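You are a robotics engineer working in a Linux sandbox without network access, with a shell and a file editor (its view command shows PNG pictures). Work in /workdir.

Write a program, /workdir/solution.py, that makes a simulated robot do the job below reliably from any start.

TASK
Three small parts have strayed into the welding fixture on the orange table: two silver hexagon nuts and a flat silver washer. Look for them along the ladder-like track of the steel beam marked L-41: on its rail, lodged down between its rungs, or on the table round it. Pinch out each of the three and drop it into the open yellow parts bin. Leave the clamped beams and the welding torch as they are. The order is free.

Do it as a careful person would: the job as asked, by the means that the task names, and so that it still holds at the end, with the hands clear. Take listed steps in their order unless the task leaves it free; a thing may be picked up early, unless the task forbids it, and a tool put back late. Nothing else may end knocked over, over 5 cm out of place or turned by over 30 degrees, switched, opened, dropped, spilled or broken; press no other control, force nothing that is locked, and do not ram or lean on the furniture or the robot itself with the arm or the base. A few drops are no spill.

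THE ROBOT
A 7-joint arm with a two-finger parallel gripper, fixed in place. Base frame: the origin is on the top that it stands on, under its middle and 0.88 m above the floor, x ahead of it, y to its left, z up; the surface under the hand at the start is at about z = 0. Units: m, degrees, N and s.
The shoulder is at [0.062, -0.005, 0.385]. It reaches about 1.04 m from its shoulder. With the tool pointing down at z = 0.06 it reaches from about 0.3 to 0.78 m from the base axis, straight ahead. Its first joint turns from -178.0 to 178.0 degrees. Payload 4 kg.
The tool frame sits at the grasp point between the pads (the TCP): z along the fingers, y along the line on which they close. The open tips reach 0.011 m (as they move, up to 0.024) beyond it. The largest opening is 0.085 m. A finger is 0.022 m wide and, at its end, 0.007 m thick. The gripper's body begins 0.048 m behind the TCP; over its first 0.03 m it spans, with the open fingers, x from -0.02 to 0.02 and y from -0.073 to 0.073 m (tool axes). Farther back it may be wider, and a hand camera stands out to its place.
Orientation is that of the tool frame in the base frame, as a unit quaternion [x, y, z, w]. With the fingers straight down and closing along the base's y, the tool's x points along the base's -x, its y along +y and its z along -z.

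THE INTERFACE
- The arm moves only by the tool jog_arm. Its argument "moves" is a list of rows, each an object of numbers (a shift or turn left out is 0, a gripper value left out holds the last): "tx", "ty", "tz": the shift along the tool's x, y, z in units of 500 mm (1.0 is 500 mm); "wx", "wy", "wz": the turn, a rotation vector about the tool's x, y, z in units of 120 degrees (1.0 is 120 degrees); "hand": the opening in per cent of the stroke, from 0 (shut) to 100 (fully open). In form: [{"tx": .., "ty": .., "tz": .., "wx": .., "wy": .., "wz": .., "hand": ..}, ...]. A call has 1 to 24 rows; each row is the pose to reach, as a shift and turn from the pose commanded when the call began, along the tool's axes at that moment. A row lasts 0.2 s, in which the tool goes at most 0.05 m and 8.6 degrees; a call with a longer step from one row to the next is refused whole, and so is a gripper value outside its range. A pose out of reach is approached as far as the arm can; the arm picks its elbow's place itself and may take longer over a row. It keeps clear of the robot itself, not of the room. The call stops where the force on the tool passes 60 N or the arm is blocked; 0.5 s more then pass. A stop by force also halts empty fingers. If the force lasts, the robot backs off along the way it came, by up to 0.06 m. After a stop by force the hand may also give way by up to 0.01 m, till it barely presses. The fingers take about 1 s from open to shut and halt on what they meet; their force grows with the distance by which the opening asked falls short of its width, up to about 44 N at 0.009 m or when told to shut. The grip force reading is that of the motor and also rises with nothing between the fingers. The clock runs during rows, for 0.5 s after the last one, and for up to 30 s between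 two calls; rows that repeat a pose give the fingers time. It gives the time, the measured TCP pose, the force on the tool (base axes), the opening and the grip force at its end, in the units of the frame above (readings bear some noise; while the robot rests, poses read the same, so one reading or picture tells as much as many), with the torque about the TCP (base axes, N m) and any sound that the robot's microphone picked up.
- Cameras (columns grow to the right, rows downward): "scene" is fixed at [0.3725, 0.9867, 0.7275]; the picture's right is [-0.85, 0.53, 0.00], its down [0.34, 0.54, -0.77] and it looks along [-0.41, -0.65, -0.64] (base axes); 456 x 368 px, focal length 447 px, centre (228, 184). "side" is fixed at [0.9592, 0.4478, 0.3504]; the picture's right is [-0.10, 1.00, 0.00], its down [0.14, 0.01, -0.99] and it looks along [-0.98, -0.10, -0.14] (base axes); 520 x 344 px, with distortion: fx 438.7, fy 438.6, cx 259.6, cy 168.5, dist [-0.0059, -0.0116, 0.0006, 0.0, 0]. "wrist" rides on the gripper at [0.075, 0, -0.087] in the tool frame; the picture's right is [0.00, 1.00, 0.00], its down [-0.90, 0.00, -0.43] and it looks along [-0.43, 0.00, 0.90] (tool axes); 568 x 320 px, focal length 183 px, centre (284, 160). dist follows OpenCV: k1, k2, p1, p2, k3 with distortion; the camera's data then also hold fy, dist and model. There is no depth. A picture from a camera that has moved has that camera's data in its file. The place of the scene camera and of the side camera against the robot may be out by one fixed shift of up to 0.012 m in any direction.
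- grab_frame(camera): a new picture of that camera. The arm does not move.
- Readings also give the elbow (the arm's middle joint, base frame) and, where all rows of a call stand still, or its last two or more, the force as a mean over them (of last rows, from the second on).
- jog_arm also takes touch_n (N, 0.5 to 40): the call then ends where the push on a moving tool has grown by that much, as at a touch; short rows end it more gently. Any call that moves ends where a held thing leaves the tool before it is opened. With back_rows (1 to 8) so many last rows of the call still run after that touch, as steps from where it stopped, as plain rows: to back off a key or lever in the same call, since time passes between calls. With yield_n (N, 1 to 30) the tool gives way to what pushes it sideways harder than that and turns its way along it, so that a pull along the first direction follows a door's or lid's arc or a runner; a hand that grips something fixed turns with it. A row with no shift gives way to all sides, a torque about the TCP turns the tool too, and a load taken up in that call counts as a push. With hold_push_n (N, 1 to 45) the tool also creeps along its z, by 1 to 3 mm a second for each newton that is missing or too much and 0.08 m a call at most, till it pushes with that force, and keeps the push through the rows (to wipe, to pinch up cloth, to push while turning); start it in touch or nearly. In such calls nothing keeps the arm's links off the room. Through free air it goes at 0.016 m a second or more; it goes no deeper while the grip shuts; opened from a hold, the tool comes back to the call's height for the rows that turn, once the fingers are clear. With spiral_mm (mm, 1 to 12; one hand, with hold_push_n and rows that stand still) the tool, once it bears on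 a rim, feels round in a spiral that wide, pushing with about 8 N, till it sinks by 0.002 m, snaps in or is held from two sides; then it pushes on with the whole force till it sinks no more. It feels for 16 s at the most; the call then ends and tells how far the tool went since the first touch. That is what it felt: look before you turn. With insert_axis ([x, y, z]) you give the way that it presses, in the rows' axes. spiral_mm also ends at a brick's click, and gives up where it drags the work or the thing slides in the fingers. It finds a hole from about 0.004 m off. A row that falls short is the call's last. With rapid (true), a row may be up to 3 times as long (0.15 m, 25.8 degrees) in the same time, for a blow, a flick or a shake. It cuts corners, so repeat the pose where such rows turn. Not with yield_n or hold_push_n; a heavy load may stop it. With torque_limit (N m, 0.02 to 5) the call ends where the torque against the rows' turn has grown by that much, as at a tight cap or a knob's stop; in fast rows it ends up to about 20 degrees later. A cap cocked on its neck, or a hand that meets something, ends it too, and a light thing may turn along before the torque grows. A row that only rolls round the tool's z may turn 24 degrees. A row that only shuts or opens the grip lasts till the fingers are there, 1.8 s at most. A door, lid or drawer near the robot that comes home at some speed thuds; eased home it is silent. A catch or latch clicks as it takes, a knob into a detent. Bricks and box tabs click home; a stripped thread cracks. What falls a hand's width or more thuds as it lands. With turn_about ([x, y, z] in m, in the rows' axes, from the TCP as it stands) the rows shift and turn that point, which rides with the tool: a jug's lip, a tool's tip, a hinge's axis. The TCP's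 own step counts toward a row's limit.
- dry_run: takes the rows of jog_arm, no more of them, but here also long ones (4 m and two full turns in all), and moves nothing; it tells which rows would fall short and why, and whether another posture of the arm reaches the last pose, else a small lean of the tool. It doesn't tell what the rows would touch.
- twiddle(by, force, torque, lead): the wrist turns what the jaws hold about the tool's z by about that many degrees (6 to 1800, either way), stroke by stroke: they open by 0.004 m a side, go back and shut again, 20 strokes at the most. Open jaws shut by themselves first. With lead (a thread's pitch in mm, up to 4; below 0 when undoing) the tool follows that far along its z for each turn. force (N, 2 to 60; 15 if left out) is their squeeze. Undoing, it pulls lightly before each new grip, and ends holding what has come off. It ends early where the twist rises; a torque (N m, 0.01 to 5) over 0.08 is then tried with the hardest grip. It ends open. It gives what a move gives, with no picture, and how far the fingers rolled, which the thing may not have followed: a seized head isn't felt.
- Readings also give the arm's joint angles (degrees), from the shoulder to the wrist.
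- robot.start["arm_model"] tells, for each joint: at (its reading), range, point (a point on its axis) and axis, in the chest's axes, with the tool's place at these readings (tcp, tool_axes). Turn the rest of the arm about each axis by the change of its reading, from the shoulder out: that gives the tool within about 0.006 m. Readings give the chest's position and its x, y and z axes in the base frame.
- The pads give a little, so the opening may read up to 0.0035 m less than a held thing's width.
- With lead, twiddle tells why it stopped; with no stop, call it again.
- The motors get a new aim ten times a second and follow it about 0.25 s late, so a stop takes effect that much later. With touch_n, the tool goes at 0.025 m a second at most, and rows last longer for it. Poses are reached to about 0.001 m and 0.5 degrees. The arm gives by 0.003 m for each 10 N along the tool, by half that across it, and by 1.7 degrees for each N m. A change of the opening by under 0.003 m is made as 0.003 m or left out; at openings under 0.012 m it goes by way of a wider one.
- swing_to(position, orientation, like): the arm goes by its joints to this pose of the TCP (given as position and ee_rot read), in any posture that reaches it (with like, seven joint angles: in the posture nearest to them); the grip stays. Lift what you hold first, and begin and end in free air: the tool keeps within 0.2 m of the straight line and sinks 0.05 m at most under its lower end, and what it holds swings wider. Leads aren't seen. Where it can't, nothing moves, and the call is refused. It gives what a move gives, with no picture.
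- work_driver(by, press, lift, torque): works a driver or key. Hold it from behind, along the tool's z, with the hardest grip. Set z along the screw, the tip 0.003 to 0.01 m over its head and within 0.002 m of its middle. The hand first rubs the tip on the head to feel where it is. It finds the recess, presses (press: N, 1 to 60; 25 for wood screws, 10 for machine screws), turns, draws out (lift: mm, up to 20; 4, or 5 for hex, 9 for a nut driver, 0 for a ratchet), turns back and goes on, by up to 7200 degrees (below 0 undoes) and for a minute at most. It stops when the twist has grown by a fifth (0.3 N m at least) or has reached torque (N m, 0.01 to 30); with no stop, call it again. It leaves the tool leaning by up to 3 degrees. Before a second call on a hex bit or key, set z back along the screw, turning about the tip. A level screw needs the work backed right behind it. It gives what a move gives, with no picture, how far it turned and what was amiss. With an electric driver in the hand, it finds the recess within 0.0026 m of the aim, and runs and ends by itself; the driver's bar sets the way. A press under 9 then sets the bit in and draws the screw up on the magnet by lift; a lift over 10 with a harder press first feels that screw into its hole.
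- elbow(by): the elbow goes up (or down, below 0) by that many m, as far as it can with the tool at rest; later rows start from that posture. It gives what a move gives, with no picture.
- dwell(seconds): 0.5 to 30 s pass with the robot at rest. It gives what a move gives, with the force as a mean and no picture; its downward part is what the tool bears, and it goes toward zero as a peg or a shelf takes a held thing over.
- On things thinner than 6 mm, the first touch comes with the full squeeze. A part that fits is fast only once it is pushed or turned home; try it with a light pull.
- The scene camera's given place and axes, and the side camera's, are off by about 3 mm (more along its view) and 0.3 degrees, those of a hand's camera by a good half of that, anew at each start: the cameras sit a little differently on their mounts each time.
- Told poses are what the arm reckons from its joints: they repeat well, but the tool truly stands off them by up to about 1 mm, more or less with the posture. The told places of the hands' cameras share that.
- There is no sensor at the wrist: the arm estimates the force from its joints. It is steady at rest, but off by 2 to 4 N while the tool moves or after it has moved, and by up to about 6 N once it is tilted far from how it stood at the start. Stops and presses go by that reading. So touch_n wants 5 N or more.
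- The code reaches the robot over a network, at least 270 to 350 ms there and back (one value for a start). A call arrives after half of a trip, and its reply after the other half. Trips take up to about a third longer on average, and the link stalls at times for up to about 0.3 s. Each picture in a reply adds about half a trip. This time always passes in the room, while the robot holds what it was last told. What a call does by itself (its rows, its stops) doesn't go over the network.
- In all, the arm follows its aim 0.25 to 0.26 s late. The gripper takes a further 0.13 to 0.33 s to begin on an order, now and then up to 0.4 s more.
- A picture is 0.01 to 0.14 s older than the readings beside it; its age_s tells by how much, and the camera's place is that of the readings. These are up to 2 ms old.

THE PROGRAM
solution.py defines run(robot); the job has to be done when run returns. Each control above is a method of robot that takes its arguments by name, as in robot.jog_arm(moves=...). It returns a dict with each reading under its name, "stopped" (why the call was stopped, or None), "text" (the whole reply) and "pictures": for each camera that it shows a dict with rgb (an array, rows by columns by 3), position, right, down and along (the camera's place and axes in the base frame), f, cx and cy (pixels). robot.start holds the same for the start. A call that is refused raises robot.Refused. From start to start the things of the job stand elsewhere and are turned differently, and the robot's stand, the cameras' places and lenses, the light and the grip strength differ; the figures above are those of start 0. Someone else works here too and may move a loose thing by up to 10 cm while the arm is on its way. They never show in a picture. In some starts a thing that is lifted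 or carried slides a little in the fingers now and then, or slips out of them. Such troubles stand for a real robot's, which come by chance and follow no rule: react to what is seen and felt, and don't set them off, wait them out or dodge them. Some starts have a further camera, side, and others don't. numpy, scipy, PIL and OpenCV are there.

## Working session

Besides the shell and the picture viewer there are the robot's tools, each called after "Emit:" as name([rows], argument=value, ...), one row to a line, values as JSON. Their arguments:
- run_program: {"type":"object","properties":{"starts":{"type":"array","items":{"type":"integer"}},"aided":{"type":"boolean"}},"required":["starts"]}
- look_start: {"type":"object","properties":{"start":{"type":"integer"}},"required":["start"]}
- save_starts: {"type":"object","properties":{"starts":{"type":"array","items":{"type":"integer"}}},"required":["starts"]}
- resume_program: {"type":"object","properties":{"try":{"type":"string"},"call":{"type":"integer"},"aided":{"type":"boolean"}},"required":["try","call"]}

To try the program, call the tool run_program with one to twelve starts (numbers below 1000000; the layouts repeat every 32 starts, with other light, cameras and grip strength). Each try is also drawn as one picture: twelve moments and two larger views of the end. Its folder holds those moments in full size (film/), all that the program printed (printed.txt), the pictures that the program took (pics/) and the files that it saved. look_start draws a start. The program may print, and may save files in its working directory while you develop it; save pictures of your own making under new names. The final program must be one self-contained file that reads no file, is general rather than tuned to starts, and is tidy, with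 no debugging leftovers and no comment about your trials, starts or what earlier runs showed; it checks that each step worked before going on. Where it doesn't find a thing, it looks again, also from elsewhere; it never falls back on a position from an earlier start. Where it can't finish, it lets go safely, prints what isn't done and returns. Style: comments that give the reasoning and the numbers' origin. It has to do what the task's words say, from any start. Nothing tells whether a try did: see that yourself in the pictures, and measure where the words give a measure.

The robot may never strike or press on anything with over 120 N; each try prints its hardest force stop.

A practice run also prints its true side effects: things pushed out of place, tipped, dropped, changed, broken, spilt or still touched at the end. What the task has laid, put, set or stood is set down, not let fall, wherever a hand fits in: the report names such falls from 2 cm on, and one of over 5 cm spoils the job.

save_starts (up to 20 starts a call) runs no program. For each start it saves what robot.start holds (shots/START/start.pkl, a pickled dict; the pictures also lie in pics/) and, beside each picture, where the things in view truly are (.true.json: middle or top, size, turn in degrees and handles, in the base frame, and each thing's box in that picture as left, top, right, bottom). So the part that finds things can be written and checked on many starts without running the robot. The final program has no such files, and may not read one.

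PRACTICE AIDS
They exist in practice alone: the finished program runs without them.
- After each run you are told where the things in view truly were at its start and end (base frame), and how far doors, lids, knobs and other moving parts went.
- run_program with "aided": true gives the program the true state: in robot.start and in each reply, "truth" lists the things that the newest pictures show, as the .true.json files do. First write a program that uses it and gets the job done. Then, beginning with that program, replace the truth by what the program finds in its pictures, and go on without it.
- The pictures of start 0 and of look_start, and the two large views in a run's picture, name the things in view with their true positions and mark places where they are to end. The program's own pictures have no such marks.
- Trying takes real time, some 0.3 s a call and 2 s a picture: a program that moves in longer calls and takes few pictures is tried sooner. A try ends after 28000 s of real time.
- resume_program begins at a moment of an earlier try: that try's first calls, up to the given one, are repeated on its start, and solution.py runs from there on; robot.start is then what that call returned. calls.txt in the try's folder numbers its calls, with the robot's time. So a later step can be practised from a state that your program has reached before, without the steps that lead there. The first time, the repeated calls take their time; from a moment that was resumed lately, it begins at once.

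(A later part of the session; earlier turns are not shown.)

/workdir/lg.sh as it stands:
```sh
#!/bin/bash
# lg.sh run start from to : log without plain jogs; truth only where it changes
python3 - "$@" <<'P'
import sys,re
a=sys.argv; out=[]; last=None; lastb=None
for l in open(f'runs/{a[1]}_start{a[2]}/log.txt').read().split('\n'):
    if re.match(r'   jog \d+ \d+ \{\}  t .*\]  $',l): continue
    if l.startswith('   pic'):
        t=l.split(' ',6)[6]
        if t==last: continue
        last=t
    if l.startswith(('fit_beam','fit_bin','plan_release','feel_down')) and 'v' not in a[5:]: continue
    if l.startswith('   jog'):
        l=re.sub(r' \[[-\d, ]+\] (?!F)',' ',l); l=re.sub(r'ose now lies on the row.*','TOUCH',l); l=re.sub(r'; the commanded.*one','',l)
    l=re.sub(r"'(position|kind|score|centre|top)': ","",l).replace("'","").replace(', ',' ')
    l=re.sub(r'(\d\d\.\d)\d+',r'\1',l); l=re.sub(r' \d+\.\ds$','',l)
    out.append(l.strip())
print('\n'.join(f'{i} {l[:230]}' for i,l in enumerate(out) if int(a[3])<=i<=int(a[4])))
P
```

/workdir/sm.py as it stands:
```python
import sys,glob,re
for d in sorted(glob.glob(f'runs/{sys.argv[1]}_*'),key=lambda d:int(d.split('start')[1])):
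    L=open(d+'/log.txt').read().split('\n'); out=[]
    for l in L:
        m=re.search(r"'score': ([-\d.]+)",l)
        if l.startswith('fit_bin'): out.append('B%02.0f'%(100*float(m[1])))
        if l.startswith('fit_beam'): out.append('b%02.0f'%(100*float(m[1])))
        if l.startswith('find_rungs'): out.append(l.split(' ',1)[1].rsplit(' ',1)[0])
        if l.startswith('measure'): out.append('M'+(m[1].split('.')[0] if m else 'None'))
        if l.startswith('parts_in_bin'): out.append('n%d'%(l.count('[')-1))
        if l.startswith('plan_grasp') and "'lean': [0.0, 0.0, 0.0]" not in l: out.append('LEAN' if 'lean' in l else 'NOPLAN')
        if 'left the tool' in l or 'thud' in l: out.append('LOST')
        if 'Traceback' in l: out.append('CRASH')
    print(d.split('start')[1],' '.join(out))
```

Emit:
run_program(starts=[64,65,66,67,68,69,70,71,72,73,74,75])

```text
start 64: the program ran to its end; ended at 218 s after 114 calls; force stops 0; side effects: none; picture: runs/026_start64/film.png
truly, at the start (base frame, m): nut middle [0.235, 0.45, 0.004], turned -90.0 degrees; parts bin middle [-0.009, 0.538, 0.063], turned -178.0 degrees; nut middle [0.202, 0.615, 0.074], turned -90.0 degrees; washer middle [0.192, 0.315, 0.071], turned -90.0 degrees
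truly, at the end (base frame, m): nut middle [-0.011, 0.586, 0.008], turned -86.0 degrees; parts bin middle [-0.009, 0.538, 0.063], turned -178.0 degrees; nut middle [0.009, 0.559, 0.008], turned -97.0 degrees; washer middle [-0.01, 0.539, 0.005], turned -88.0 degrees; steel beam workpiece middle [0.221, 0.465, 0.045], turned -90.0 degrees; side pusher pad middle [0.307, 0.675, 0.05], slid to 0.001 (shut -0.022, open 0.003)
truly, parts that move: side pusher pad slides from -22 (shut) to 3 (open) mm: 1 at the start, 1 to 1 on the way, 1 at the end; toggle clamp arm turns from -3 (shut) to 78 (open) degrees: -0.1 at the start, -0.1 to -0.1 on the way, -0.1 at the end; clamp piston rod slides from -4 (shut) to 50 (open) mm: -0.1 at the start, -0.1 to -0.1 on the way, -0.1 at the end; side pusher valve lever turns from -50 (shut) to 50 (open) degrees: 50 at the start, 50 to 50 on the way, 50 at the end; welding torch trigger slides from 0 (shut) to 4 (open) mm: -0 at the start, -0 to -0 on the way, -0 at the end
The jaws found no nut.
Done: both nuts and the washer lie in the bin.

start 65: the program ran to its end; ended at 274 s after 145 calls; force stops 0; side effects: none; picture: runs/026_start65/film.png
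truly, at the start (base frame, m): nut middle [0.235, 0.4, 0.004], turned -90.0 degrees; parts bin middle [0.001, 0.617, 0.063], turned -85.0 degrees; nut middle [0.202, 0.565, 0.074], turned -90.0 degrees; washer middle [0.192, 0.265, 0.071], turned -90.0 degrees; steel beam workpiece middle [0.572, 0.415, 0.045], turned -90.0 degrees; side pusher pad middle [0.307, 0.165, 0.05], slid to 0.001 (shut -0.022, open 0.003); side pusher pad middle [0.657, 0.165, 0.05], slid to 0.001 (shut -0.022, open 0.003); steel beam workpiece middle [0.222, 0.415, 0.045], turned -90.0 degrees
truly, at the end (base frame, m): nut middle [-0.055, 0.594, 0.008], turned 1.0 degrees; parts bin middle [0.001, 0.617, 0.063], turned -85.0 degrees; nut middle [-0.049, 0.611, 0.008], turned 12.0 degrees; washer middle [0.0, 0.62, 0.005], turned 5.0 degrees; side pusher pad middle [0.307, 0.165, 0.05], slid to 0.001 (shut -0.022, open 0.003); steel beam workpiece middle [0.222, 0.415, 0.045], turned -90.0 degrees; welding torch trigger middle [0.38, 0.025, 0.017], slid to -0.0 (shut 0.0, open 0.004); welding torch middle [0.369, -0.013, 0.016], turned -50.0 degrees; steel beam workpiece middle [0.572, 0.415, 0.045], turned -90.0 degrees; welding torch nozzle middle [0.334, -0.153, 0.016], turned -50.0 degrees; side pusher pad middle [0.307, 0.625, 0.05], slid to 0.001 (shut -0.022, open 0.003)
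truly, parts that move: side pusher pad slides from -22 (shut) to 3 (open) mm: 1 at the start, 1 to 1 on the way, 1 at the end; toggle clamp arm turns from -3 (shut) to 78 (open) degrees: -0.1 at the start, -0.1 to -0.1 on the way, -0.1 at the end; clamp piston rod slides from -4 (shut) to 50 (open) mm: -0.1 at the start, -0.1 to -0.1 on the way, -0.1 at the end; side pusher valve lever turns from -50 (shut) to 50 (open) degrees: 50 at the start, 50 to 50 on the way, 50 at the end; welding torch trigger slides from 0 (shut) to 4 (open) mm: -0 at the start, -0 to -0 on the way, -0 at the end; toggle clamp arm turns from -3 (shut) to 78 (open) degrees: -0.1 at the start, -0.1 to -0.1 on the way, -0.1 at the end; toggle clamp arm turns from -3 (shut) to 78 (open) degrees: -0.1 at the start, -0.1 to -0.1 on the way, -0.1 at the end
The jaws found no nut.
All three parts were put into the bin, where only 2 can be told apart.

start 66: the program ran to its end; ended at 166 s after 92 calls; force stops 0; side effects: none; picture: runs/026_start66/film.png
truly, at the start (base frame, m): nut middle [0.235, 0.45, 0.004], turned -90.0 degrees; parts bin middle [-0.008, 0.767, 0.063], turned -144.0 degrees; nut middle [0.202, 0.615, 0.074], turned -90.0 degrees; washer middle [0.192, 0.315, 0.071], turned -90.0 degrees
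truly, at the end (base frame, m): nut middle [0.021, 0.824, 0.012], turned -10.0 degrees; parts bin middle [-0.008, 0.767, 0.063], turned -144.0 degrees; nut middle [-0.002, 0.806, 0.008], turned -41.0 degrees; washer middle [-0.021, 0.76, 0.005], turned -54.0 degrees; clamp piston rod middle [0.04, 1.045, 0.088], slid to -0.0001 (shut -0.004, open 0.05); toggle clamp arm middle [0.131, 1.045, 0.133], turned to -0.1 degrees (shut -3.0, open 78.0); side pusher pad middle [0.307, 0.675, 0.05], slid to 0.001 (shut -0.022, open 0.003); steel beam workpiece middle [0.221, 0.465, 0.045], turned -90.0 degrees
truly, parts that move: side pusher pad slides from -22 (shut) to 3 (open) mm: 1 at the start, 1 to 1 on the way, 1 at the end; clamp piston rod slides from -4 (shut) to 50 (open) mm: -0.1 at the start, -0.1 to -0.1 on the way, -0.1 at the end; toggle clamp arm turns from -3 (shut) to 78 (open) degrees: -0.1 at the start, -0.1 to -0.1 on the way, -0.1 at the end; welding torch trigger slides from 0 (shut) to 4 (open) mm: -0 at the start, -0 to -0 on the way, -0 at the end; side pusher valve lever turns from -50 (shut) to 50 (open) degrees: 50 at the start, 50 to 50 on the way, 50 at the end
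Done: both nuts and the washer lie in the bin.

start 67: the program ran to its end; ended at 246 s after 128 calls; force stops 0; side effects: none; picture: runs/026_start67/film.png
truly, at the start (base frame, m): nut middle [0.235, 0.45, 0.004], turned -90.0 degrees; parts bin middle [0.001, 0.578, 0.063], turned -66.0 degrees; nut middle [0.202, 0.615, 0.074], turned -90.0 degrees; washer middle [0.192, 0.315, 0.071], turned -90.0 degrees; side pusher pad middle [0.307, 0.215, 0.05], slid to 0.001 (shut -0.022, open 0.003); steel beam workpiece middle [0.222, 0.465, 0.045], turned -90.0 degrees
truly, at the end (base frame, m): nut middle [-0.036, 0.56, 0.012], turned -44.0 degrees; parts bin middle [0.001, 0.578, 0.063], turned -66.0 degrees; nut middle [-0.014, 0.572, 0.01], turned 171.0 degrees; washer middle [0.002, 0.58, 0.005], turned 24.0 degrees; side pusher pad middle [0.307, 0.215, 0.05], slid to 0.001 (shut -0.022, open 0.003); welding torch trigger middle [0.38, 0.075, 0.017], slid to -0.0 (shut 0.0, open 0.004); welding torch middle [0.369, 0.037, 0.016], turned -50.0 degrees; steel beam workpiece middle [0.222, 0.465, 0.045], turned -90.0 degrees; welding torch nozzle middle [0.334, -0.103, 0.016], turned -50.0 degrees; steel beam workpiece middle [0.572, 0.465, 0.045], turned -90.0 degrees; toggle clamp arm middle [0.131, -0.185, 0.133], turned to -0.1 degrees (shut -3.0, open 78.0)
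truly, parts that move: side pusher pad slides from -22 (shut) to 3 (open) mm: 1 at the start, 1 to 1 on the way, 1 at the end; toggle clamp arm turns from -3 (shut) to 78 (open) degrees: -0.1 at the start, -0.1 to -0.1 on the way, -0.1 at the end; clamp piston rod slides from -4 (shut) to 50 (open) mm: -0.1 at the start, -0.1 to -0.1 on the way, -0.1 at the end; side pusher valve lever turns from -50 (shut) to 50 (open) degrees: 50 at the start, 50 to 50 on the way, 50 at the end; welding torch trigger slides from 0 (shut) to 4 (open) mm: -0 at the start, -0 to -0 on the way, -0 at the end; toggle clamp arm turns from -3 (shut) to 78 (open) degrees: -0.1 at the start, -0.1 to -0.1 on the way, -0.1 at the end; toggle clamp arm turns from -3 (shut) to 78 (open) degrees: -0.1 at the start, -0.1 to -0.1 on the way, -0.1 at the end
All three parts were put into the bin, where only 2 can be told apart.

start 68: the program ran to its end; ended at 300 s after 164 calls; force stops 0; side effects: none; picture: runs/026_start68/film.png
truly, at the start (base frame, m): nut middle [0.235, 0.4, 0.004], turned -90.0 degrees; parts bin middle [0.052, 0.641, 0.063], turned 169.0 degrees; nut middle [0.202, 0.565, 0.074], turned -90.0 degrees; washer middle [0.192, 0.265, 0.071], turned -90.0 degrees; steel beam workpiece middle [0.222, 0.415, 0.045], turned -90.0 degrees; side pusher pad middle [0.307, 0.625, 0.05], slid to 0.001 (shut -0.022, open 0.003)
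truly, at the end (base frame, m): nut middle [0.057, 0.66, 0.008], turned -93.0 degrees; parts bin middle [0.052, 0.641, 0.063], turned 169.0 degrees; nut middle [0.063, 0.7, 0.008], turned -101.0 degrees; washer middle [0.035, 0.644, 0.005], turned -117.0 degrees; side pusher pad middle [0.307, 0.625, 0.05], slid to 0.001 (shut -0.022, open 0.003); steel beam workpiece middle [0.222, 0.415, 0.045], turned -90.0 degrees; toggle clamp arm middle [0.131, 0.995, 0.133], turned to -0.1 degrees (shut -3.0, open 78.0); clamp piston rod middle [0.04, 0.995, 0.088], slid to -0.0001 (shut -0.004, open 0.05)
truly, parts that move: side pusher pad slides from -22 (shut) to 3 (open) mm: 1 at the start, 1 to 1 on the way, 1 at the end; toggle clamp arm turns from -3 (shut) to 78 (open) degrees: -0.1 at the start, -0.1 to -0.1 on the way, -0.1 at the end; clamp piston rod slides from -4 (shut) to 50 (open) mm: -0.1 at the start, -0.1 to -0.1 on the way, -0.1 at the end; side pusher valve lever turns from -50 (shut) to 50 (open) degrees: 50 at the start, 50 to 50 on the way, 50 at the end; welding torch trigger slides from 0 (shut) to 4 (open) mm: -0 at the start, -0 to -0 on the way, -0 at the end
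The jaws found no washer.
The washer slipped out of the fingers.
Done: both nuts and the washer lie in the bin.

start 69: the program ran to its end; ended at 157 s after 88 calls; force stops 0; side effects: none; picture: runs/026_start69/film.png
truly, at the start (base frame, m): nut middle [0.235, 0.4, 0.004], turned -90.0 degrees; parts bin middle [0.01, 0.732, 0.063], turned 45.0 degrees; nut middle [0.202, 0.565, 0.074], turned -90.0 degrees; washer middle [0.192, 0.265, 0.071], turned -90.0 degrees; steel beam workpiece middle [0.222, 0.415, 0.045], turned -90.0 degrees
truly, at the end (base frame, m): nut middle [0.006, 0.788, 0.012], turned 20.0 degrees; parts bin middle [0.01, 0.732, 0.063], turned 45.0 degrees; nut middle [0.039, 0.703, 0.008], turned -45.0 degrees; washer middle [0.01, 0.733, 0.005], turned -46.0 degrees; clamp piston rod middle [0.04, 0.995, 0.088], slid to -0.0001 (shut -0.004, open 0.05); toggle clamp arm middle [0.131, 0.995, 0.133], turned to -0.1 degrees (shut -3.0, open 78.0); side pusher pad middle [0.307, 0.625, 0.05], slid to 0.001 (shut -0.022, open 0.003); steel beam workpiece middle [0.222, 0.415, 0.045], turned -90.0 degrees
truly, parts that move: side pusher pad slides from -22 (shut) to 3 (open) mm: 1 at the start, 1 to 1 on the way, 1 at the end; clamp piston rod slides from -4 (shut) to 50 (open) mm: -0.1 at the start, -0.1 to -0.1 on the way, -0.1 at the end; toggle clamp arm turns from -3 (shut) to 78 (open) degrees: -0.1 at the start, -0.1 to -0.1 on the way, -0.1 at the end; side pusher valve lever turns from -50 (shut) to 50 (open) degrees: 50 at the start, 50 to 50 on the way, 50 at the end
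Done: both nuts and the washer lie in the bin.

start 70: the program ran to its end; ended at 229 s after 131 calls; force stops 0; side effects: none; picture: runs/026_start70/film.png
truly, at the start (base frame, m): nut middle [0.235, 0.4, 0.004], turned -90.0 degrees; parts bin middle [0.004, 0.781, 0.063], turned -175.0 degrees; nut middle [0.202, 0.565, 0.074], turned -90.0 degrees; washer middle [0.192, 0.265, 0.071], turned -90.0 degrees
truly, at the end (base frame, m): nut middle [-0.025, 0.843, 0.012], turned -171.0 degrees; parts bin middle [0.004, 0.781, 0.063], turned -175.0 degrees; nut middle [0.004, 0.826, 0.008], turned 99.0 degrees; washer middle [0.004, 0.793, 0.005], turned -88.0 degrees; steel beam workpiece middle [0.222, 0.415, 0.045], turned -90.0 degrees; side pusher pad middle [0.307, 0.625, 0.05], slid to 0.001 (shut -0.022, open 0.003); side pusher pad middle [0.307, 0.165, 0.05], slid to 0.001 (shut -0.022, open 0.003); steel beam workpiece middle [0.572, 0.415, 0.045], turned -90.0 degrees
truly, parts that move: side pusher pad slides from -22 (shut) to 3 (open) mm: 1 at the start, 1 to 1 on the way, 1 at the end; clamp piston rod slides from -4 (shut) to 50 (open) mm: -0.1 at the start, -0.1 to -0.1 on the way, -0.1 at the end; toggle clamp arm turns from -3 (shut) to 78 (open) degrees: -0.1 at the start, -0.1 to -0.1 on the way, -0.1 at the end; side pusher valve lever turns from -50 (shut) to 50 (open) degrees: 50 at the start, 50 to 50 on the way, 50 at the end
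The jaws found no washer.
Done: both nuts and the washer lie in the bin.

start 71: the program ran to its end; ended at 169 s after 90 calls; force stops 0; side effects: none; picture: runs/026_start71/film.png
truly, at the start (base frame, m): nut middle [0.235, 0.4, 0.004], turned -90.0 degrees; parts bin middle [-0.006, 0.746, 0.063], turned -171.0 degrees; nut middle [0.202, 0.565, 0.074], turned -90.0 degrees; washer middle [0.192, 0.265, 0.071], turned -90.0 degrees; steel beam workpiece middle [0.221, 0.415, 0.045], turned -90.0 degrees; side pusher pad middle [0.307, 0.165, 0.05], slid to 0.001 (shut -0.022, open 0.003); steel beam workpiece middle [0.571, 0.415, 0.045], turned -90.0 degrees; side pusher pad middle [0.307, 0.625, 0.05], slid to 0.001 (shut -0.022, open 0.003)
truly, at the end (base frame, m): nut middle [0.013, 0.785, 0.012], turned -147.0 degrees; parts bin middle [-0.006, 0.746, 0.063], turned -171.0 degrees; nut middle [-0.018, 0.801, 0.012], turned 107.0 degrees; washer middle [-0.01, 0.765, 0.005], turned -81.0 degrees; steel beam workpiece middle [0.221, 0.415, 0.045], turned -90.0 degrees; side pusher pad middle [0.307, 0.625, 0.05], slid to 0.001 (shut -0.022, open 0.003); steel beam workpiece middle [0.571, 0.415, 0.045], turned -90.0 degrees
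truly, parts that move: side pusher pad slides from -22 (shut) to 3 (open) mm: 1 at the start, 1 to 1 on the way, 1 at the end; toggle clamp arm turns from -3 (shut) to 78 (open) degrees: -0.1 at the start, -0.1 to -0.1 on the way, -0.1 at the end; clamp piston rod slides from -4 (shut) to 50 (open) mm: -0.1 at the start, -0.1 to -0.1 on the way, -0.1 at the end
Done: both nuts and the washer lie in the bin.

start 72: the program ran to its end; ended at 161 s after 88 calls; force stops 0; side effects: none; picture: runs/026_start72/film.png
truly, at the start (base frame, m): nut middle [0.235, 0.4, 0.004], turned -90.0 degrees; parts bin middle [0.013, 0.706, 0.063], turned -140.0 degrees; nut middle [0.202, 0.565, 0.074], turned -90.0 degrees; washer middle [0.192, 0.265, 0.071], turned -90.0 degrees; steel beam workpiece middle [0.222, 0.415, 0.045], turned -90.0 degrees
truly, at the end (base frame, m): nut middle [-0.005, 0.734, 0.008], turned -44.0 degrees; parts bin middle [0.013, 0.706, 0.063], turned -140.0 degrees; nut middle [-0.001, 0.771, 0.008], turned -51.0 degrees; washer middle [0.014, 0.705, 0.005], turned -51.0 degrees; clamp piston rod middle [0.04, 0.995, 0.088], slid to -0.0001 (shut -0.004, open 0.05); toggle clamp arm middle [0.131, 0.995, 0.133], turned to -0.1 degrees (shut -3.0, open 78.0); side pusher pad middle [0.307, 0.625, 0.05], slid to 0.001 (shut -0.022, open 0.003); steel beam workpiece middle [0.222, 0.415, 0.045], turned -90.0 degrees
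truly, parts that move: side pusher pad slides from -22 (shut) to 3 (open) mm: 1 at the start, 1 to 1 on the way, 1 at the end; clamp piston rod slides from -4 (shut) to 50 (open) mm: -0.1 at the start, -0.1 to -0.1 on the way, -0.1 at the end; toggle clamp arm turns from -3 (shut) to 78 (open) degrees: -0.1 at the start, -0.1 to -0.1 on the way, -0.1 at the end
Done: both nuts and the washer lie in the bin.

start 73: the program ran to its end; ended at 179 s after 99 calls; force stops 0; side effects: none; picture: runs/026_start73/film.png
truly, at the start (base frame, m): nut middle [0.235, 0.4, 0.004], turned -90.0 degrees; parts bin middle [0.006, 0.544, 0.063], turned 72.0 degrees; nut middle [0.202, 0.565, 0.074], turned -90.0 degrees; washer middle [0.192, 0.265, 0.071], turned -90.0 degrees; steel beam workpiece middle [0.222, 0.415, 0.045], turned -90.0 degrees; side pusher pad middle [0.307, 0.625, 0.05], slid to 0.001 (shut -0.022, open 0.003)
truly, at the end (base frame, m): nut middle [-0.039, 0.627, 0.008], turned 137.0 degrees; parts bin middle [0.02, 0.582, 0.063], turned 70.0 degrees; nut middle [0.058, 0.566, 0.008], turned -21.0 degrees; washer middle [0.022, 0.581, 0.005], turned -21.0 degrees; steel beam workpiece middle [0.222, 0.415, 0.045], turned -90.0 degrees; side pusher pad middle [0.307, 0.625, 0.05], slid to 0.001 (shut -0.022, open 0.003)
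truly, parts that move: side pusher pad slides from -22 (shut) to 3 (open) mm: 1 at the start, 1 to 1 on the way, 1 at the end; toggle clamp arm turns from -3 (shut) to 78 (open) degrees: -0.1 at the start, -0.1 to -0.1 on the way, -0.1 at the end; clamp piston rod slides from -4 (shut) to 50 (open) mm: -0.1 at the start, -0.1 to -0.1 on the way, -0.1 at the end; side pusher valve lever turns from -50 (shut) to 50 (open) degrees: 50 at the start, 50 to 50 on the way, 50 at the end
Done: both nuts and the washer lie in the bin.

start 74: the program ran to its end; ended at 269 s after 158 calls; force stops 0; side effects: none; picture: runs/026_start74/film.png
truly, at the start (base frame, m): nut middle [0.35, -0.235, 0.004], turned -180.0 degrees; parts bin middle [0.609, 0.037, 0.063], turned -83.0 degrees; nut middle [0.515, -0.202, 0.074], turned -180.0 degrees; washer middle [0.215, -0.192, 0.071], turned -180.0 degrees; steel beam workpiece middle [0.365, -0.221, 0.045], turned -180.0 degrees; side pusher pad middle [0.115, -0.307, 0.05], slid to 0.001 (shut -0.022, open 0.003); steel beam workpiece middle [0.365, -0.571, 0.045], turned -180.0 degrees; side pusher pad middle [0.575, -0.307, 0.05], slid to 0.001 (shut -0.022, open 0.003)
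truly, at the end (base frame, m): nut middle [0.577, 0.034, 0.008], turned -4.0 degrees; parts bin middle [0.609, 0.037, 0.063], turned -83.0 degrees; nut middle [0.626, 0.06, 0.008], turned -173.0 degrees; washer middle [0.61, 0.037, 0.005], turned -168.0 degrees; steel beam workpiece middle [0.365, -0.221, 0.045], turned -180.0 degrees; side pusher pad middle [0.115, -0.307, 0.05], slid to 0.001 (shut -0.022, open 0.003); side pusher pad middle [0.575, -0.307, 0.05], slid to 0.001 (shut -0.022, open 0.003); steel beam workpiece middle [0.365, -0.571, 0.045], turned -180.0 degrees
truly, parts that move: side pusher pad slides from -22 (shut) to 3 (open) mm: 1 at the start, 1 to 1 on the way, 1 at the end; toggle clamp arm turns from -3 (shut) to 78 (open) degrees: -0.1 at the start, -0.1 to -0.1 on the way, -0.1 at the end; clamp piston rod slides from -4 (shut) to 50 (open) mm: -0.1 at the start, -0.1 to -0.1 on the way, -0.1 at the end; toggle clamp arm turns from -3 (shut) to 78 (open) degrees: -0.1 at the start, -0.1 to -0.1 on the way, -0.1 at the end; toggle clamp arm turns from -3 (shut) to 78 (open) degrees: -0.1 at the start, -0.1 to -0.1 on the way, -0.1 at the end; welding torch trigger slides from 0 (shut) to 4 (open) mm: -0 at the start, -0 to -0 on the way, -0 at the end
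The jaws found no washer.
Drawing the washer into the open.
Drawing the washer into the open.
Done: both nuts and the washer lie in the bin.

start 75: the program ran to its end; ended at 224 s after 133 calls; force stops 0; side effects: none; picture: runs/026_start75/film.png
truly, at the start (base frame, m): nut middle [0.235, 0.4, 0.004], turned -90.0 degrees; parts bin middle [0.022, 0.607, 0.063], turned 13.0 degrees; nut middle [0.202, 0.565, 0.074], turned -90.0 degrees; washer middle [0.192, 0.265, 0.071], turned -90.0 degrees; side pusher pad middle [0.657, 0.165, 0.05], slid to 0.001 (shut -0.022, open 0.003); side pusher pad middle [0.307, 0.165, 0.05], slid to 0.001 (shut -0.022, open 0.003); steel beam workpiece middle [0.572, 0.415, 0.045], turned -90.0 degrees; welding torch middle [0.369, -0.013, 0.016], turned -50.0 degrees; welding torch trigger middle [0.38, 0.025, 0.017], slid to -0.0 (shut 0.0, open 0.004)
truly, at the end (base frame, m): nut middle [0.249, 0.467, 0.004], turned -121.0 degrees; parts bin middle [0.022, 0.607, 0.063], turned 13.0 degrees; nut middle [0.032, 0.568, 0.008], turned -116.0 degrees; washer middle [0.022, 0.606, 0.005], turned -76.0 degrees; steel beam workpiece middle [0.222, 0.415, 0.045], turned -90.0 degrees; side pusher pad middle [0.307, 0.625, 0.05], slid to 0.001 (shut -0.022, open 0.003); side pusher pad middle [0.307, 0.165, 0.05], slid to 0.001 (shut -0.022, open 0.003); steel beam workpiece middle [0.572, 0.415, 0.045], turned -90.0 degrees
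truly, parts that move: side pusher pad slides from -22 (shut) to 3 (open) mm: 1 at the start, 1 to 1 on the way, 1 at the end; welding torch trigger slides from 0 (shut) to 4 (open) mm: -0 at the start, -0 to -0 on the way, -0 at the end; toggle clamp arm turns from -3 (shut) to 78 (open) degrees: -0.1 at the start, -0.1 to -0.1 on the way, -0.1 at the end; clamp piston rod slides from -4 (shut) to 50 (open) mm: -0.1 at the start, -0.1 to -0.1 on the way, -0.1 at the end
The nut slipped out of the fingers.
The nut slipped out of the fingers.
Not done: only 2 of the three parts are known to be in the bin.
```

```bash
cd /workdir; python3 sm.py 026; ./lg.sh 026 75 0 300 | cut -c1-190 | sed -n '22,150p' | grep -v "touch_n: 8}  t.*0\.[0-9]$"
```

```text
64 B97 b68 B96 B75 B96 n0 b67 M103 b67 B54 B49 B97 n1 M147 b86 [-0.0999, 0.0711] LEAN B56 B47 B96 n2 M110 M122 B52 B46 B96 n3
65 B94 b68 B95 B72 B96 n0 b68 M94 b68 B55 B52 B96 n1 M105 M116 B60 B46 B96 n2 M187 b88 [-0.0995, 0.0705] LEAN B64 B43 B96 n2 B97 n2
66 B81 b65 B78 B55 B78 n0 b67 M109 b67 B62 B54 B74 n1 M186 b85 [-0.1002, 0.0698] LEAN B45 B36 B77 n2 M122 B50 B38 B74 n3
67 B95 b66 B97 B74 B97 n0 b67 M109 b67 B57 B52 B97 n1 M118 B61 B50 B97 n1 M141 b86 [-0.0993, 0.0707] LEAN B60 B49 B97 n2 B97 n2
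68 B97 b66 B97 B67 B97 n0 b68 M107 b69 M108 LOST B97 n0 M158 b85 [-0.0998, 0.0702] LEAN LOST B56 B53 B97 n1 M121 B60 B43 B97 n2 M169 B62 B59 B97 n3
69 B76 b63 B94 B63 B97 n0 b62 M108 b63 B54 B52 B79 n1 M111 B60 B46 B96 n2 M163 b84 [-0.1, 0.07] LEAN B43 B42 B96 n3
70 B96 b60 B66 B55 B67 n0 b66 M100 b69 M102 B58 B41 B66 n1 M109 B42 B38 B65 n2 M189 b85 [-0.1, 0.07] LEAN B40 B31 B66 n3
71 B96 b65 B68 B57 B67 n0 b68 M113 b68 B59 B41 B67 n1 M123 B43 B30 B68 n2 M174 b85 [-0.0983, 0.0717] LEAN B52 B47 B67 n3
72 B78 b61 B96 B62 B97 n0 b66 M104 b66 B56 B53 B97 n1 M109 B58 B41 B97 n2 M181 b86 [-0.1012, 0.0688] LEAN B58 B42 B97 n3
73 B63 b65 B95 B66 B96 n0 b67 M124 b67 B50 B66 B95 n0 B53 B47 B96 n1 M126 B57 B42 B96 n2 M170 b87 [-0.0989, 0.0711] LEAN B41 B40 B95 n3
74 B89 b67 B86 B70 B96 n0 b64 M114 b67 LEAN M115 NOPLAN M117 NOPLAN M125 LEAN B52 B49 B97 n1 M170 b82 [-0.1019, 0.0691] LEAN B56 B40 B97 n2 M112 LEAN B64 B46 B97 n3
75 B94 b66 B97 B75 B97 n0 b68 M113 b68 B51 B53 B96 n1 M119 B55 LOST B96 n2 M163 b86 [-0.0991, 0.0709] LEAN LOST B97 n2 B96 n2 B96 n2 MNone B96 n2 MNone
21 parts_in_bin [[0.0217 0.606 0.008]]
22 sightings [{nut [0.2025 0.5654 0.078] 116.4}]
23 measure [{nut [0.2011 0.5651 0.0773] 119.3} [0.0 0.0] [. . .]]
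24 plan_grasp {[0.2011 0.5651 0.0939] yaw: 0.0 lean: [0.0 0.0 0.0]}
25 jog 49 1 {} 27.0 t 89.8 [0.1274 0.611 0.1828] F [0.9 -0.6 0.6] 0.0267 0.2
28 jog 54 11 {touch_n: 5}  t 99.5 [0.2013 0.5646 0.0937] F [-0.1 1.2 3.0] 0.0267 0.2 TOUCH
29 jog 55 1 {} 0.0 t 101.2 [0.2013 0.5647 0.0941] F [-0.1 0.9 3.3] 0.0188 40.7
30 pick True
31 jog 59 1 {touch_n: 6}  t 107.8 [0.0318 0.5673 0.1371] F [1.0 0.9 1.7] 0.0 30.3 ng left the tool [heard: thud]
32 parts_in_bin [[0.0321 0.5673 0.008] [0.0216 0.606 0.008]]
33 sightings [{nut [0.2354 0.3994 0.008] 145.4}]
34 measure [{nut [0.2347 0.3996 0.0074] 163.1} [0.0 0.0001] [. . .]]
35 find_rungs [-0.0991 0.0709]
36 plan_grasp {[0.2347 0.3975 0.0256] yaw: 0.0 lean: [-0.0 5.0 0.0]}
37 jog 68 1 {} 27.0 t 120.5 [0.1605 0.4437 0.1843] F [2.2 -0.9 -0.3] 0.0267 0.1
40 jog 73 11 {touch_n: 5}  t 132.9 [0.2348 0.3983 0.0253] F [1.6 1.1 3.5] 0.0267 0.1 TOUCH
41 jog 74 1 {} 0.0 t 134.6 [0.2348 0.3978 0.0255] F [2.0 1.2 2.5] 0.0188 41.1
42 pick True
43 jog 75 14 {}  t 136.6 [0.2247 0.4227 0.1752] F [0.7 -0.7 -0.3] 0.0 33.5 ng left the tool
44 parts_in_bin [[0.0323 0.5673 0.008] [0.022 0.6058 0.008]]
45 sightings []
46 parts_in_bin [[0.0321 0.5672 0.008] [0.0215 0.6059 0.008]]
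47 sightings []
48 sightings []
49 sightings [{nut [0.2476 0.4387 0.086] 109.8}]
50 sightings [{nut [0.2469 0.4131 0.078] 94.1}]
51 sightings []
52 sightings []
53 parts_in_bin [[0.0323 0.5673 0.008] [0.0218 0.6059 0.008]]
54 sightings []
55 sightings []
56 sightings [{nut [0.2462 0.4395 0.086] 100.5}]
57 sightings [{nut [0.2456 0.4132 0.078] 88.2}]
58 sightings [{nut [0.2495 0.4566 0.016] 65.0}]
59 sightings []
60 measure None
61 sightings []
62 parts_in_bin [[0.0324 0.5673 0.008] [0.0221 0.606 0.008]]
63 sightings []
64 sightings []
65 sightings [{nut [0.2478 0.4591 0.016] 70.2}]
66 sightings [{nut [0.2461 0.4133 0.078] 96.8}]
67 sightings [{nut [0.2487 0.4563 0.016] 75.5}]
68 sightings []
69 measure None
70 sightings []
71 
```

```bash
cd /workdir; ./lg.sh 026 74 0 75 | cut -c1-190 | grep -v "touch_n: 8}  t.*0\.[0-9]$"
```

```text
0 pic 2 #0 []
1 parts_in_bin []
2 sightings []
3 sightings [{nut [0.5145 -0.2018 0.078] 117.4} {nut [0.3981 -0.2366 0.078] 63.1}]
4 sightings [{nut [0.3499 -0.2364 0.008] 139.3} {nut [0.5167 -0.2028 0.078] 114.3}]
5 sightings [{nut [0.3508 -0.2363 0.008] 159.1} {washer [0.214 -0.1919 0.0725] 118.6}]
6 sightings [{nut [0.3519 -0.2368 0.008] 150.9} {washer [0.2151 -0.1936 0.0725] 106.4}]
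7 measure [{washer [0.2158 -0.1919 0.0756] 114.9} [-0.0008 -0.0002] [. . . .]]
8 plan_grasp {[0.2158 -0.1919 0.0935] yaw: 270.0 lean: [-0.0 0.0 0.0]}
9 jog 23 1 {} 32.0 t 42.9 [0.1612 -0.2458 0.1816] F [-0.7 -1.6 0.6] 0.0324 0.0
12 jog 28 12 {touch_n: 5}  t 55.2 [0.2164 -0.192 0.0934] F [0.0 0.5 -0.3] 0.0324 0.0 TOUCH
13 jog 29 1 {} 23.3 t 56.6 [0.2153 -0.1924 0.094] F [-1.3 0.7 1.5] 0.0237 0.9
14 dwell 30 0.0237 0.6
15 dwell 31 0.0237 0.6
16 jog 32 1 {} 28.0 t 60.5 [0.2161 -0.193 0.0937] F [0.8 0.2 1.8] 0.0285 0.1
17 jog 33 1 {} 23.1 t 61.9 [0.2153 -0.1919 0.0941] F [-0.2 -0.1 0.6] 0.0237 0.4
18 dwell 34 0.0237 0.8
19 dwell 35 0.0237 0.4
20 jog 36 1 {} 28.0 t 65.8 [0.2168 -0.1929 0.0937] F [2.4 -0.5 1.8] 0.0285 0.0
21 jog 37 1 {} 22.9 t 67.2 [0.2162 -0.192 0.0941] F [0.1 -1.1 1.2] 0.0225 0.2
22 dwell 38 0.0225 0.4
23 dwell 39 0.0225 0.2
24 jog 40 1 {} 28.0 t 71.2 [0.2166 -0.1922 0.0938] F [1.1 -0.6 2.2] 0.0276 0.1
25 jog 41 1 {} 22.7 t 72.6 [0.2153 -0.1919 0.0943] F [-3.1 0.3 3.2] 0.0225 0.1
26 dwell 42 0.0225 0.1
27 dwell 43 0.0225 0.0
28 jog 44 1 {} 28.0 t 76.9 [0.2154 -0.192 0.0943] F [-0.9 0.3 -0.5] 0.0285 0.1
29 jog 45 1 {} 22.5 t 78.3 [0.2154 -0.1921 0.0943] F [-0.8 0.3 -0.3] 0.0225 0.1
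30 dwell 46 0.0225 0.0
31 dwell 47 0.0225 0.2
32 jog 48 1 {} 32.0 t 82.6 [0.2154 -0.1921 0.0943] F [-1.0 0.5 -0.7] 0.0324 0.1
33 pick False
34 sightings [{nut [0.3511 -0.2353 0.008] 147.5} {washer [0.1363 -0.1873 0.0725] 114.8}]
35 sightings [{washer [0.1357 -0.1851 0.0725] 113.9}]
36 measure [{washer [0.1361 -0.1877 0.0697] 115.6} [0.0004 -0.0014] [. . .]]
37 plan_grasp None
38 plan_bin_slide None
39 plan_drag [{[0.1361 -0.1919 0.0983] yaw: 270.0 lean: [0.0 10.0 0.0]} [0.05 -0.0 0.0]]
40 jog 58 1 {} 0.0 t 95.6 [0.2459 -0.1472 0.1827] F [0.4 0.4 0.1] 0.0 25.9
41 jog 60 2 {touch_n: 8}  t 101.1 [0.1365 -0.1918 0.1249] F [-0.4 -0.8 -0.3] 0.0 25.5
42 jog 61 1 {touch_n: 8}  t 102.8 [0.1361 -0.1918 0.1043] F [1.4 0.9 0.6] 0.0 26.0
43 jog 62 14 {touch_n: 5}  t 105.7 [0.1364 -0.1926 0.0979] F [2.5 -0.1 -0.2] 0.0 25.6 TOUCH
44 jog 64 14 {touch_n: 20}  t 110.3 [0.1842 -0.1908 0.0974] F [-3.7 0.4 12.7] 0.0 25.9
45 drag None
46 sightings [{washer [0.1843 -0.1836 0.0725] 122.0}]
47 sightings [{washer [0.1844 -0.1845 0.0725] 114.7} {nut [0.3056 -0.2217 0.078] 68.0}]
48 measure [{washer [0.1837 -0.1843 0.0721] 117.3} [0.0003 -0.0] [. . .]]
49 plan_grasp None
50 plan_bin_slide None
51 plan_drag [{[0.1837 -0.1865 0.0976] yaw: 270.0 lean: [0.0 5.0 0.0]} [0.05 -0.0 0.0]]
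52 jog 74 1 {} 0.0 t 122.7 [0.2674 -0.1191 0.1825] F [-0.8 1.4 0.5] 0.0 25.7
53 jog 76 2 {touch_n: 8}  t 127.5 [0.1832 -0.1862 0.1252] F [0.2 -1.3 0.1] 0.0 26.1
54 jog 77 1 {touch_n: 8}  t 129.2 [0.1843 -0.1868 0.1037] F [1.3 2.6 0.4] 0.0 25.8
55 jog 78 14 {touch_n: 5}  t 132.2 [0.1842 -0.187 0.0974] F [1.0 1.5 1.1] 0.0 25.8 TOUCH
56 jog 80 13 {touch_n: 20}  t 136.6 [0.2318 -0.1862 0.097] F [-5.4 -0.4 13.7] 0.0 25.8
57 drag None
58 sightings [{washer [0.2326 -0.1828 0.0725] 122.3} {nut [0.2998 -0.2212 0.086] 98.6}]
59 sightings [{nut [0.3509 -0.2354 0.008] 154.6} {washer [0.2333 -0.1814 0.0725] 113.8}]
60 measure [{washer [0.2323 -0.1825 0.0725] 125.6} [-0.0 -0.0003] [. . .]]
61 plan_grasp {[0.2323 -0.1825 0.0935] yaw: 270.0 lean: [-0.0 0.0 0.0]}
62 jog 90 1 {} 32.0 t 151.3 [0.2777 -0.1064 0.1832] F [1.1 0.9 0.6] 0.0321 0.0
65 jog 95 12 {touch_n: 5}  t 160.7 [0.2322 -0.183 0.0935] F [1.1 0.9 2.1] 0.0321 0.1 TOUCH
66 jog 96 1 {} 23.3 t 162.1 [0.2321 -0.1829 0.094] F [0.7 0.7 3.1] 0.024 2.6
67 dwell 97 0.024 2.7
68 dwell 98 0.024 2.4
69 pick True
70 jog 102 2 {touch_n: 6}  t 173.4 [0.6106 0.0369 0.1348] F [0.3 -0.1 0.1] 0.024 2.5
71 jog 104 2 {touch_n: 6}  t 177.7 [0.61 0.0365 0.063] F [-0.3 1.9 1.7] 0.024 3.0
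72 jog 105 1 {} 32.0 t 179.1 [0.6099 0.0365 0.0631] F [-0.3 1.9 1.9] 0.0315 0.0
73 deliver True
74 parts_in_bin [[0.6095 0.0368 0.008]]
75 sightings [{nut [0.3505 -0.235 0.008] 162.0} {nut [0.5173 -0.2026 0.078] 105.9}]
```

```bash
cd /workdir; cat src/x_carry.py; cat src/x_hold.py; ls runs | cut -d_ -f1 | uniq -c | tr '\n' ';'; grep -h "CARRY\|HOLD" runs/020_*/log.txt runs/021_*/log.txt | head -40 | cut -c1-200
```

```text
def run(robot):
    arm=Arm(robot); out=open('carry.txt','w')
    T=robot.start['truth']; ang=0
    n=max([t for t in T if t['name']=='nut'],key=lambda t:t['centre'][2]); p=np.array(n['centre'])
    home=np.array([0.42,p[1]-0.165,0.0])
    def nut(near):
        o=robot.grab_frame(camera='wrist')
        c=[t for t in o['truth'] if t['name']=='nut' and (t['centre'][2]>0.05 or t['centre'][0]>0.29)]
        return min(c,key=lambda t:np.linalg.norm(np.array(t['centre'])-near),default=None)
    first=int(abs(robot.start['position'][0])*1e4)%2
    for k in range(20):
        c=('corner','flat')[(k+first)%2]
        for _ in range(3):
            arm.travel(Pose(at_height(p,0.175),ang)); arm.grip(0.029)
            n=nut(p)
            if n is None:
                arm.travel(Pose(at_height(home,0.3),ang)); n=nut(p)
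            if n is None: print('gone',file=out); return
            p=np.array(n['centre']); floor=0.07 if p[2]>0.05 else 0.0
            if not floor and not (0.315<p[0]<0.47 and abs(p[1]-home[1])<0.17): print('nut off',n['centre'],n['tilt'],file=out); return
            side=5<n['tilt']<175
            base=n['yaw']+90+(30 if c=='flat' else 0)
            yaw=min((base+60*j for j in range(-6,7)),key=lambda y:abs(y-ang))
            g=tips_at(at_height(p,floor),yaw,np.zeros(3),0.029)
            arm.move(g.at(0.125)); n=nut(p)
            if n and level_distance(n['centre'],p)<0.002: break
        z=g.position[2]
        arm.move(g.at(z+0.01)); arm.move(g.at(z-0.005),step=0.001,touch_n=5)
        arm.grip(0)
        w0,f0=arm.opening,arm.reading['grasp_force']; t0=arm.reading['time']; lost=False; rel=None; ws=[]
        if w0<0.004: arm.grip(0.029); continue
        try:
            arm.travel(Pose(at_height(home+[0,0.08,0],0.175),yaw+60),step=0.03); ws.append(arm.opening)
            arm.move(Pose(at_height(home-[0,0.08,0],0.175),yaw),step=0.03); ws.append(arm.opening)
            arm.move(Pose(at_height(home,0.175),ang),step=0.03); n=nut(arm.pose.position); rel=np.round((np.array(n['centre'])-arm.pose.position)*1000,1).tolist()
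            arm.move(Pose(at_height(home,0.027),ang),touch_n=6); ws.append(arm.opening)
        except Slipped: lost=True
        print('side' if side else c,w0,f0,'LOST' if lost else 'ok',round(arm.reading['time']-t0,1),round(arm.pose.position[2],3),ws,rel,file=out,flush=True)
        p=at_height(arm.pose.position,0.004)
        arm.grip(0.029); arm.move(arm.pose.at(0.175))

def run(robot):
    arm=Arm(robot); out=open('hold.txt','w')
    T=robot.start['truth']
    A=abs([t for t in T if t['name']=='washer'][0]['yaw']+90)<10
    ang=0 if A else -90
    along=heading(ang+90); across=heading(ang)
    def nut(near):
        o=robot.grab_frame(camera='wrist')
        c=[t for t in o['truth'] if t['name']=='nut']
        return min(c,key=lambda t:np.linalg.norm(np.array(t['centre'])-near),default=None)
    home=across*0.187+along*0.50
    n=max([t for t in T if t['name']=='nut'],key=lambda t:t['centre'][2]); p=np.array(n['centre'])
    rng=np.random.default_rng(int(abs(robot.start['position'][0])*1e4))
    conds=[(c,h) for c in ('corner','flat') for h in ('hard','light')]
    for k,i in enumerate(list(rng.permutation(4))+list(rng.permutation(4))):
        c,h=conds[i]
        for _ in range(2):
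            arm.travel(Pose(at_height(p,0.165),ang)); arm.grip(0.027)
            n=nut(p); p=np.array(n['centre'])
            if abs(p[2]-0.074)>0.002 or n['tilt']>5: print('nut off',n['centre'],n['tilt']); return
            base=n['yaw']+90+(30 if c=='flat' else 0)
            yaw=min((base+60*j for j in range(-6,7)),key=lambda y:abs(y-ang))
            g=tips_at(at_height(p,0.07),yaw,np.zeros(3),0.027)
            arm.move(g.at(0.125)); n=nut(p)
            if level_distance(n['centre'],p)<0.002: break
            p=np.array(n['centre'])
        z=g.position[2]
        arm.move(g.at(z+0.006),touch_n=8); arm.move(g.at(z-0.005),step=0.001,touch_n=5)
        w=0.0187 if c=='corner' else 0.016
        arm.grip(0 if h=='hard' else w-0.0018)
        w0,f0=arm.opening,arm.reading['grasp_force']; t0=arm.reading['time']; lost=False; rel=None
        try:
            arm.move(g.at(z+0.02),step=0.03)
            for j in range(8):
                arm.move(Pose(at_height(home+along*(0.09 if j%2 else -0.09),z+0.02),yaw+(20 if j%2 else -20)),step=0.03)
            arm.move(Pose(at_height(home,z+0.02),ang)); n=nut(arm.pose.position); rel=np.round((np.array(n['centre'])-arm.pose.position)*1000,1).tolist(),n['tilt']
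            arm.move(Pose(at_height(home,z+0.002),ang),step=0.01)
        except Slipped: lost=True
        print(c,h,w0,f0,'LOST' if lost else 'ok',round(arm.reading['time']-t0,1),arm.opening,arm.reading['grasp_force'],rel,file=out,flush=True)
        p=at_height(arm.pose.position,0.074)
        arm.grip(0.027); arm.move(arm.pose.at(0.165))
      1 003;      3 004;      3 005;      2 006;      3 007;      3 008;     12 009;      3 010;      3 011;     12 012;      6 013;     12 014;      1 015;      1 016;     10 017;     12 018;     12 019;      3 020;      8 021;      1 022;      1 023;      1 024;     10 025;     12 026;
```

```bash
cd /workdir; ./lg.sh 026 68 0 60 | cut -c1-190 | grep -v "touch_n: 8}  t.*0\.[0-9]$"; tail -5 runs/026_start75/calls.txt; cat runs/026_start75/printed.txt
```

```text
0 pic 3 #0 []
1 parts_in_bin []
2 sightings [{nut [0.2016 0.5668 0.078] 103.3}]
3 sightings [{nut [0.2013 0.5661 0.078] 111.8} {nut [0.2349 0.4017 0.008] 101.3}]
4 sightings [{nut [0.2348 0.4003 0.008] 120.7} {washer [0.1916 0.2671 0.0725] 111.1} {nut [0.2012 0.5659 0.078] 94.8}]
5 sightings [{nut [0.2348 0.3999 0.008] 111.9} {washer [0.1916 0.2655 0.0725] 105.5}]
6 sightings [{nut [0.2345 0.4006 0.008] 164.6} {washer [0.1925 0.2662 0.0725] 101.5}]
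7 measure [{washer [0.1912 0.2658 0.0718] 107.9} [-0.0004 -0.0001] [. . . .]]
8 plan_grasp {[0.1912 0.2658 0.0935] yaw: 0.0 lean: [0.0 0.0 0.0]}
9 jog 26 1 {} 32.0 t 52.0 [0.2626 0.239 0.1825] F [-0.1 1.0 -0.2] 0.0316 0.0
12 jog 31 11 {touch_n: 5}  t 64.8 [0.191 0.2666 0.0935] F [2.0 0.5 1.7] 0.0316 0.1 TOUCH
13 jog 32 1 {} 23.3 t 66.3 [0.1912 0.2665 0.094] F [1.4 1.7 2.2] 0.0238 0.6
14 dwell 33 0.0238 0.2
15 dwell 34 0.0238 0.1
16 jog 35 1 {} 28.0 t 70.4 [0.191 0.2656 0.0938] F [2.1 -0.7 3.0] 0.0277 0.1
17 jog 36 1 {} 23.1 t 71.6 [0.1916 0.2665 0.0939] F [0.0 1.1 1.2] 0.0238 0.7
18 dwell 37 0.0238 0.0
19 dwell 38 0.0238 0.1
20 jog 39 1 {} 28.0 t 75.6 [0.1918 0.2663 0.0936] F [-0.1 0.6 0.6] 0.0277 0.1
21 jog 40 1 {} 22.9 t 77.1 [0.1918 0.2665 0.0939] F [0.0 0.7 1.1] 0.0226 0.3
22 dwell 41 0.0226 0.4
23 dwell 42 0.0226 0.1
24 jog 43 1 {} 28.0 t 81.1 [0.1917 0.266 0.0936] F [-0.6 0.8 0.1] 0.0277 0.1
25 jog 44 1 {} 22.7 t 82.5 [0.1918 0.2661 0.0939] F [0.5 0.6 1.4] 0.0226 0.0
26 dwell 45 0.0226 0.0
27 dwell 46 0.0226 0.0
28 jog 47 1 {} 28.0 t 86.5 [0.1917 0.266 0.0936] F [0.3 0.9 1.2] 0.0277 0.1
29 jog 48 1 {} 22.5 t 87.7 [0.1916 0.266 0.0939] F [0.5 0.4 1.9] 0.0226 0.2
30 dwell 49 0.0226 0.1
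31 dwell 50 0.0226 0.1
32 jog 51 1 {} 32.0 t 92.0 [0.1917 0.266 0.0934] F [0.5 0.1 2.1] 0.0316 0.1
33 pick False
34 sightings [{nut [0.2331 0.4007 0.008] 159.3} {washer [0.1839 0.2123 0.0725] 129.5}]
35 sightings [{washer [0.1846 0.2131 0.0725] 94.1} {nut [0.2182 0.3439 0.086] 119.2}]
36 measure [{washer [0.1832 0.2122 0.0732] 108.6} [-0.0003 0.0003] [. . .]]
37 plan_grasp {[0.1832 0.2122 0.0935] yaw: 0.0 lean: [0.0 0.0 0.0]}
38 jog 61 1 {} 32.0 t 104.9 [0.1096 0.2581 0.1823] F [1.4 -0.3 1.2] 0.0316 0.0
41 jog 66 11 {touch_n: 5}  t 114.4 [0.1836 0.2125 0.0932] F [0.4 1.0 1.4] 0.0316 0.2 TOUCH
42 jog 67 1 {} 23.3 t 115.9 [0.1837 0.2128 0.0937] F [1.5 2.0 2.9] 0.0242 0.5
43 dwell 68 0.0242 0.7
44 dwell 69 0.0242 0.4
45 jog 70 1 {} 28.0 t 119.9 [0.1828 0.2121 0.0937] F [2.0 1.0 0.1] 0.0281 0.1
46 jog 71 1 {} 23.1 t 122.3 [0.1829 0.2121 0.0932] F [0.7 1.4 1.7] 0.0331 0.1
47 dwell 72 0.0242 3.4
48 dwell 73 0.0242 2.7
49 pick True
50 jog 74 17 {}  t 125.9 [0.1832 0.212 0.1] F [0.0 1.2 0.3] 0.0242 2.2 ng left the tool
51 parts_in_bin []
52 sightings [{nut [0.2194 0.3438 0.086] 115.9}]
53 sightings [{nut [0.2351 0.402 0.008] 162.5}]
54 sightings [{nut [0.2343 0.4002 0.008] 156.8}]
55 measure [{nut [0.2345 0.4006 0.0065] 158.9} [0.0 -0.0] [. . .]]
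56 find_rungs [-0.0998 0.0702]
57 plan_grasp {[0.2345 0.3985 0.0256] yaw: 0.0 lean: [-0.0 5.0 0.0]}
58 jog 89 1 {} 27.0 t 151.8 [0.1585 0.4452 0.183] F [0.0 -0.1 1.0] 0.0269 0.1  [heard: thud]
129 218.4 s grab_frame
130 220.8 s jog_arm
131 221.2 s grab_frame
132 223.4 s jog_arm
133 223.8 s grab_frame
The nut slipped out of the fingers.
The nut slipped out of the fingers.
Not done: only 2 of the three parts are known to be in the bin.
```

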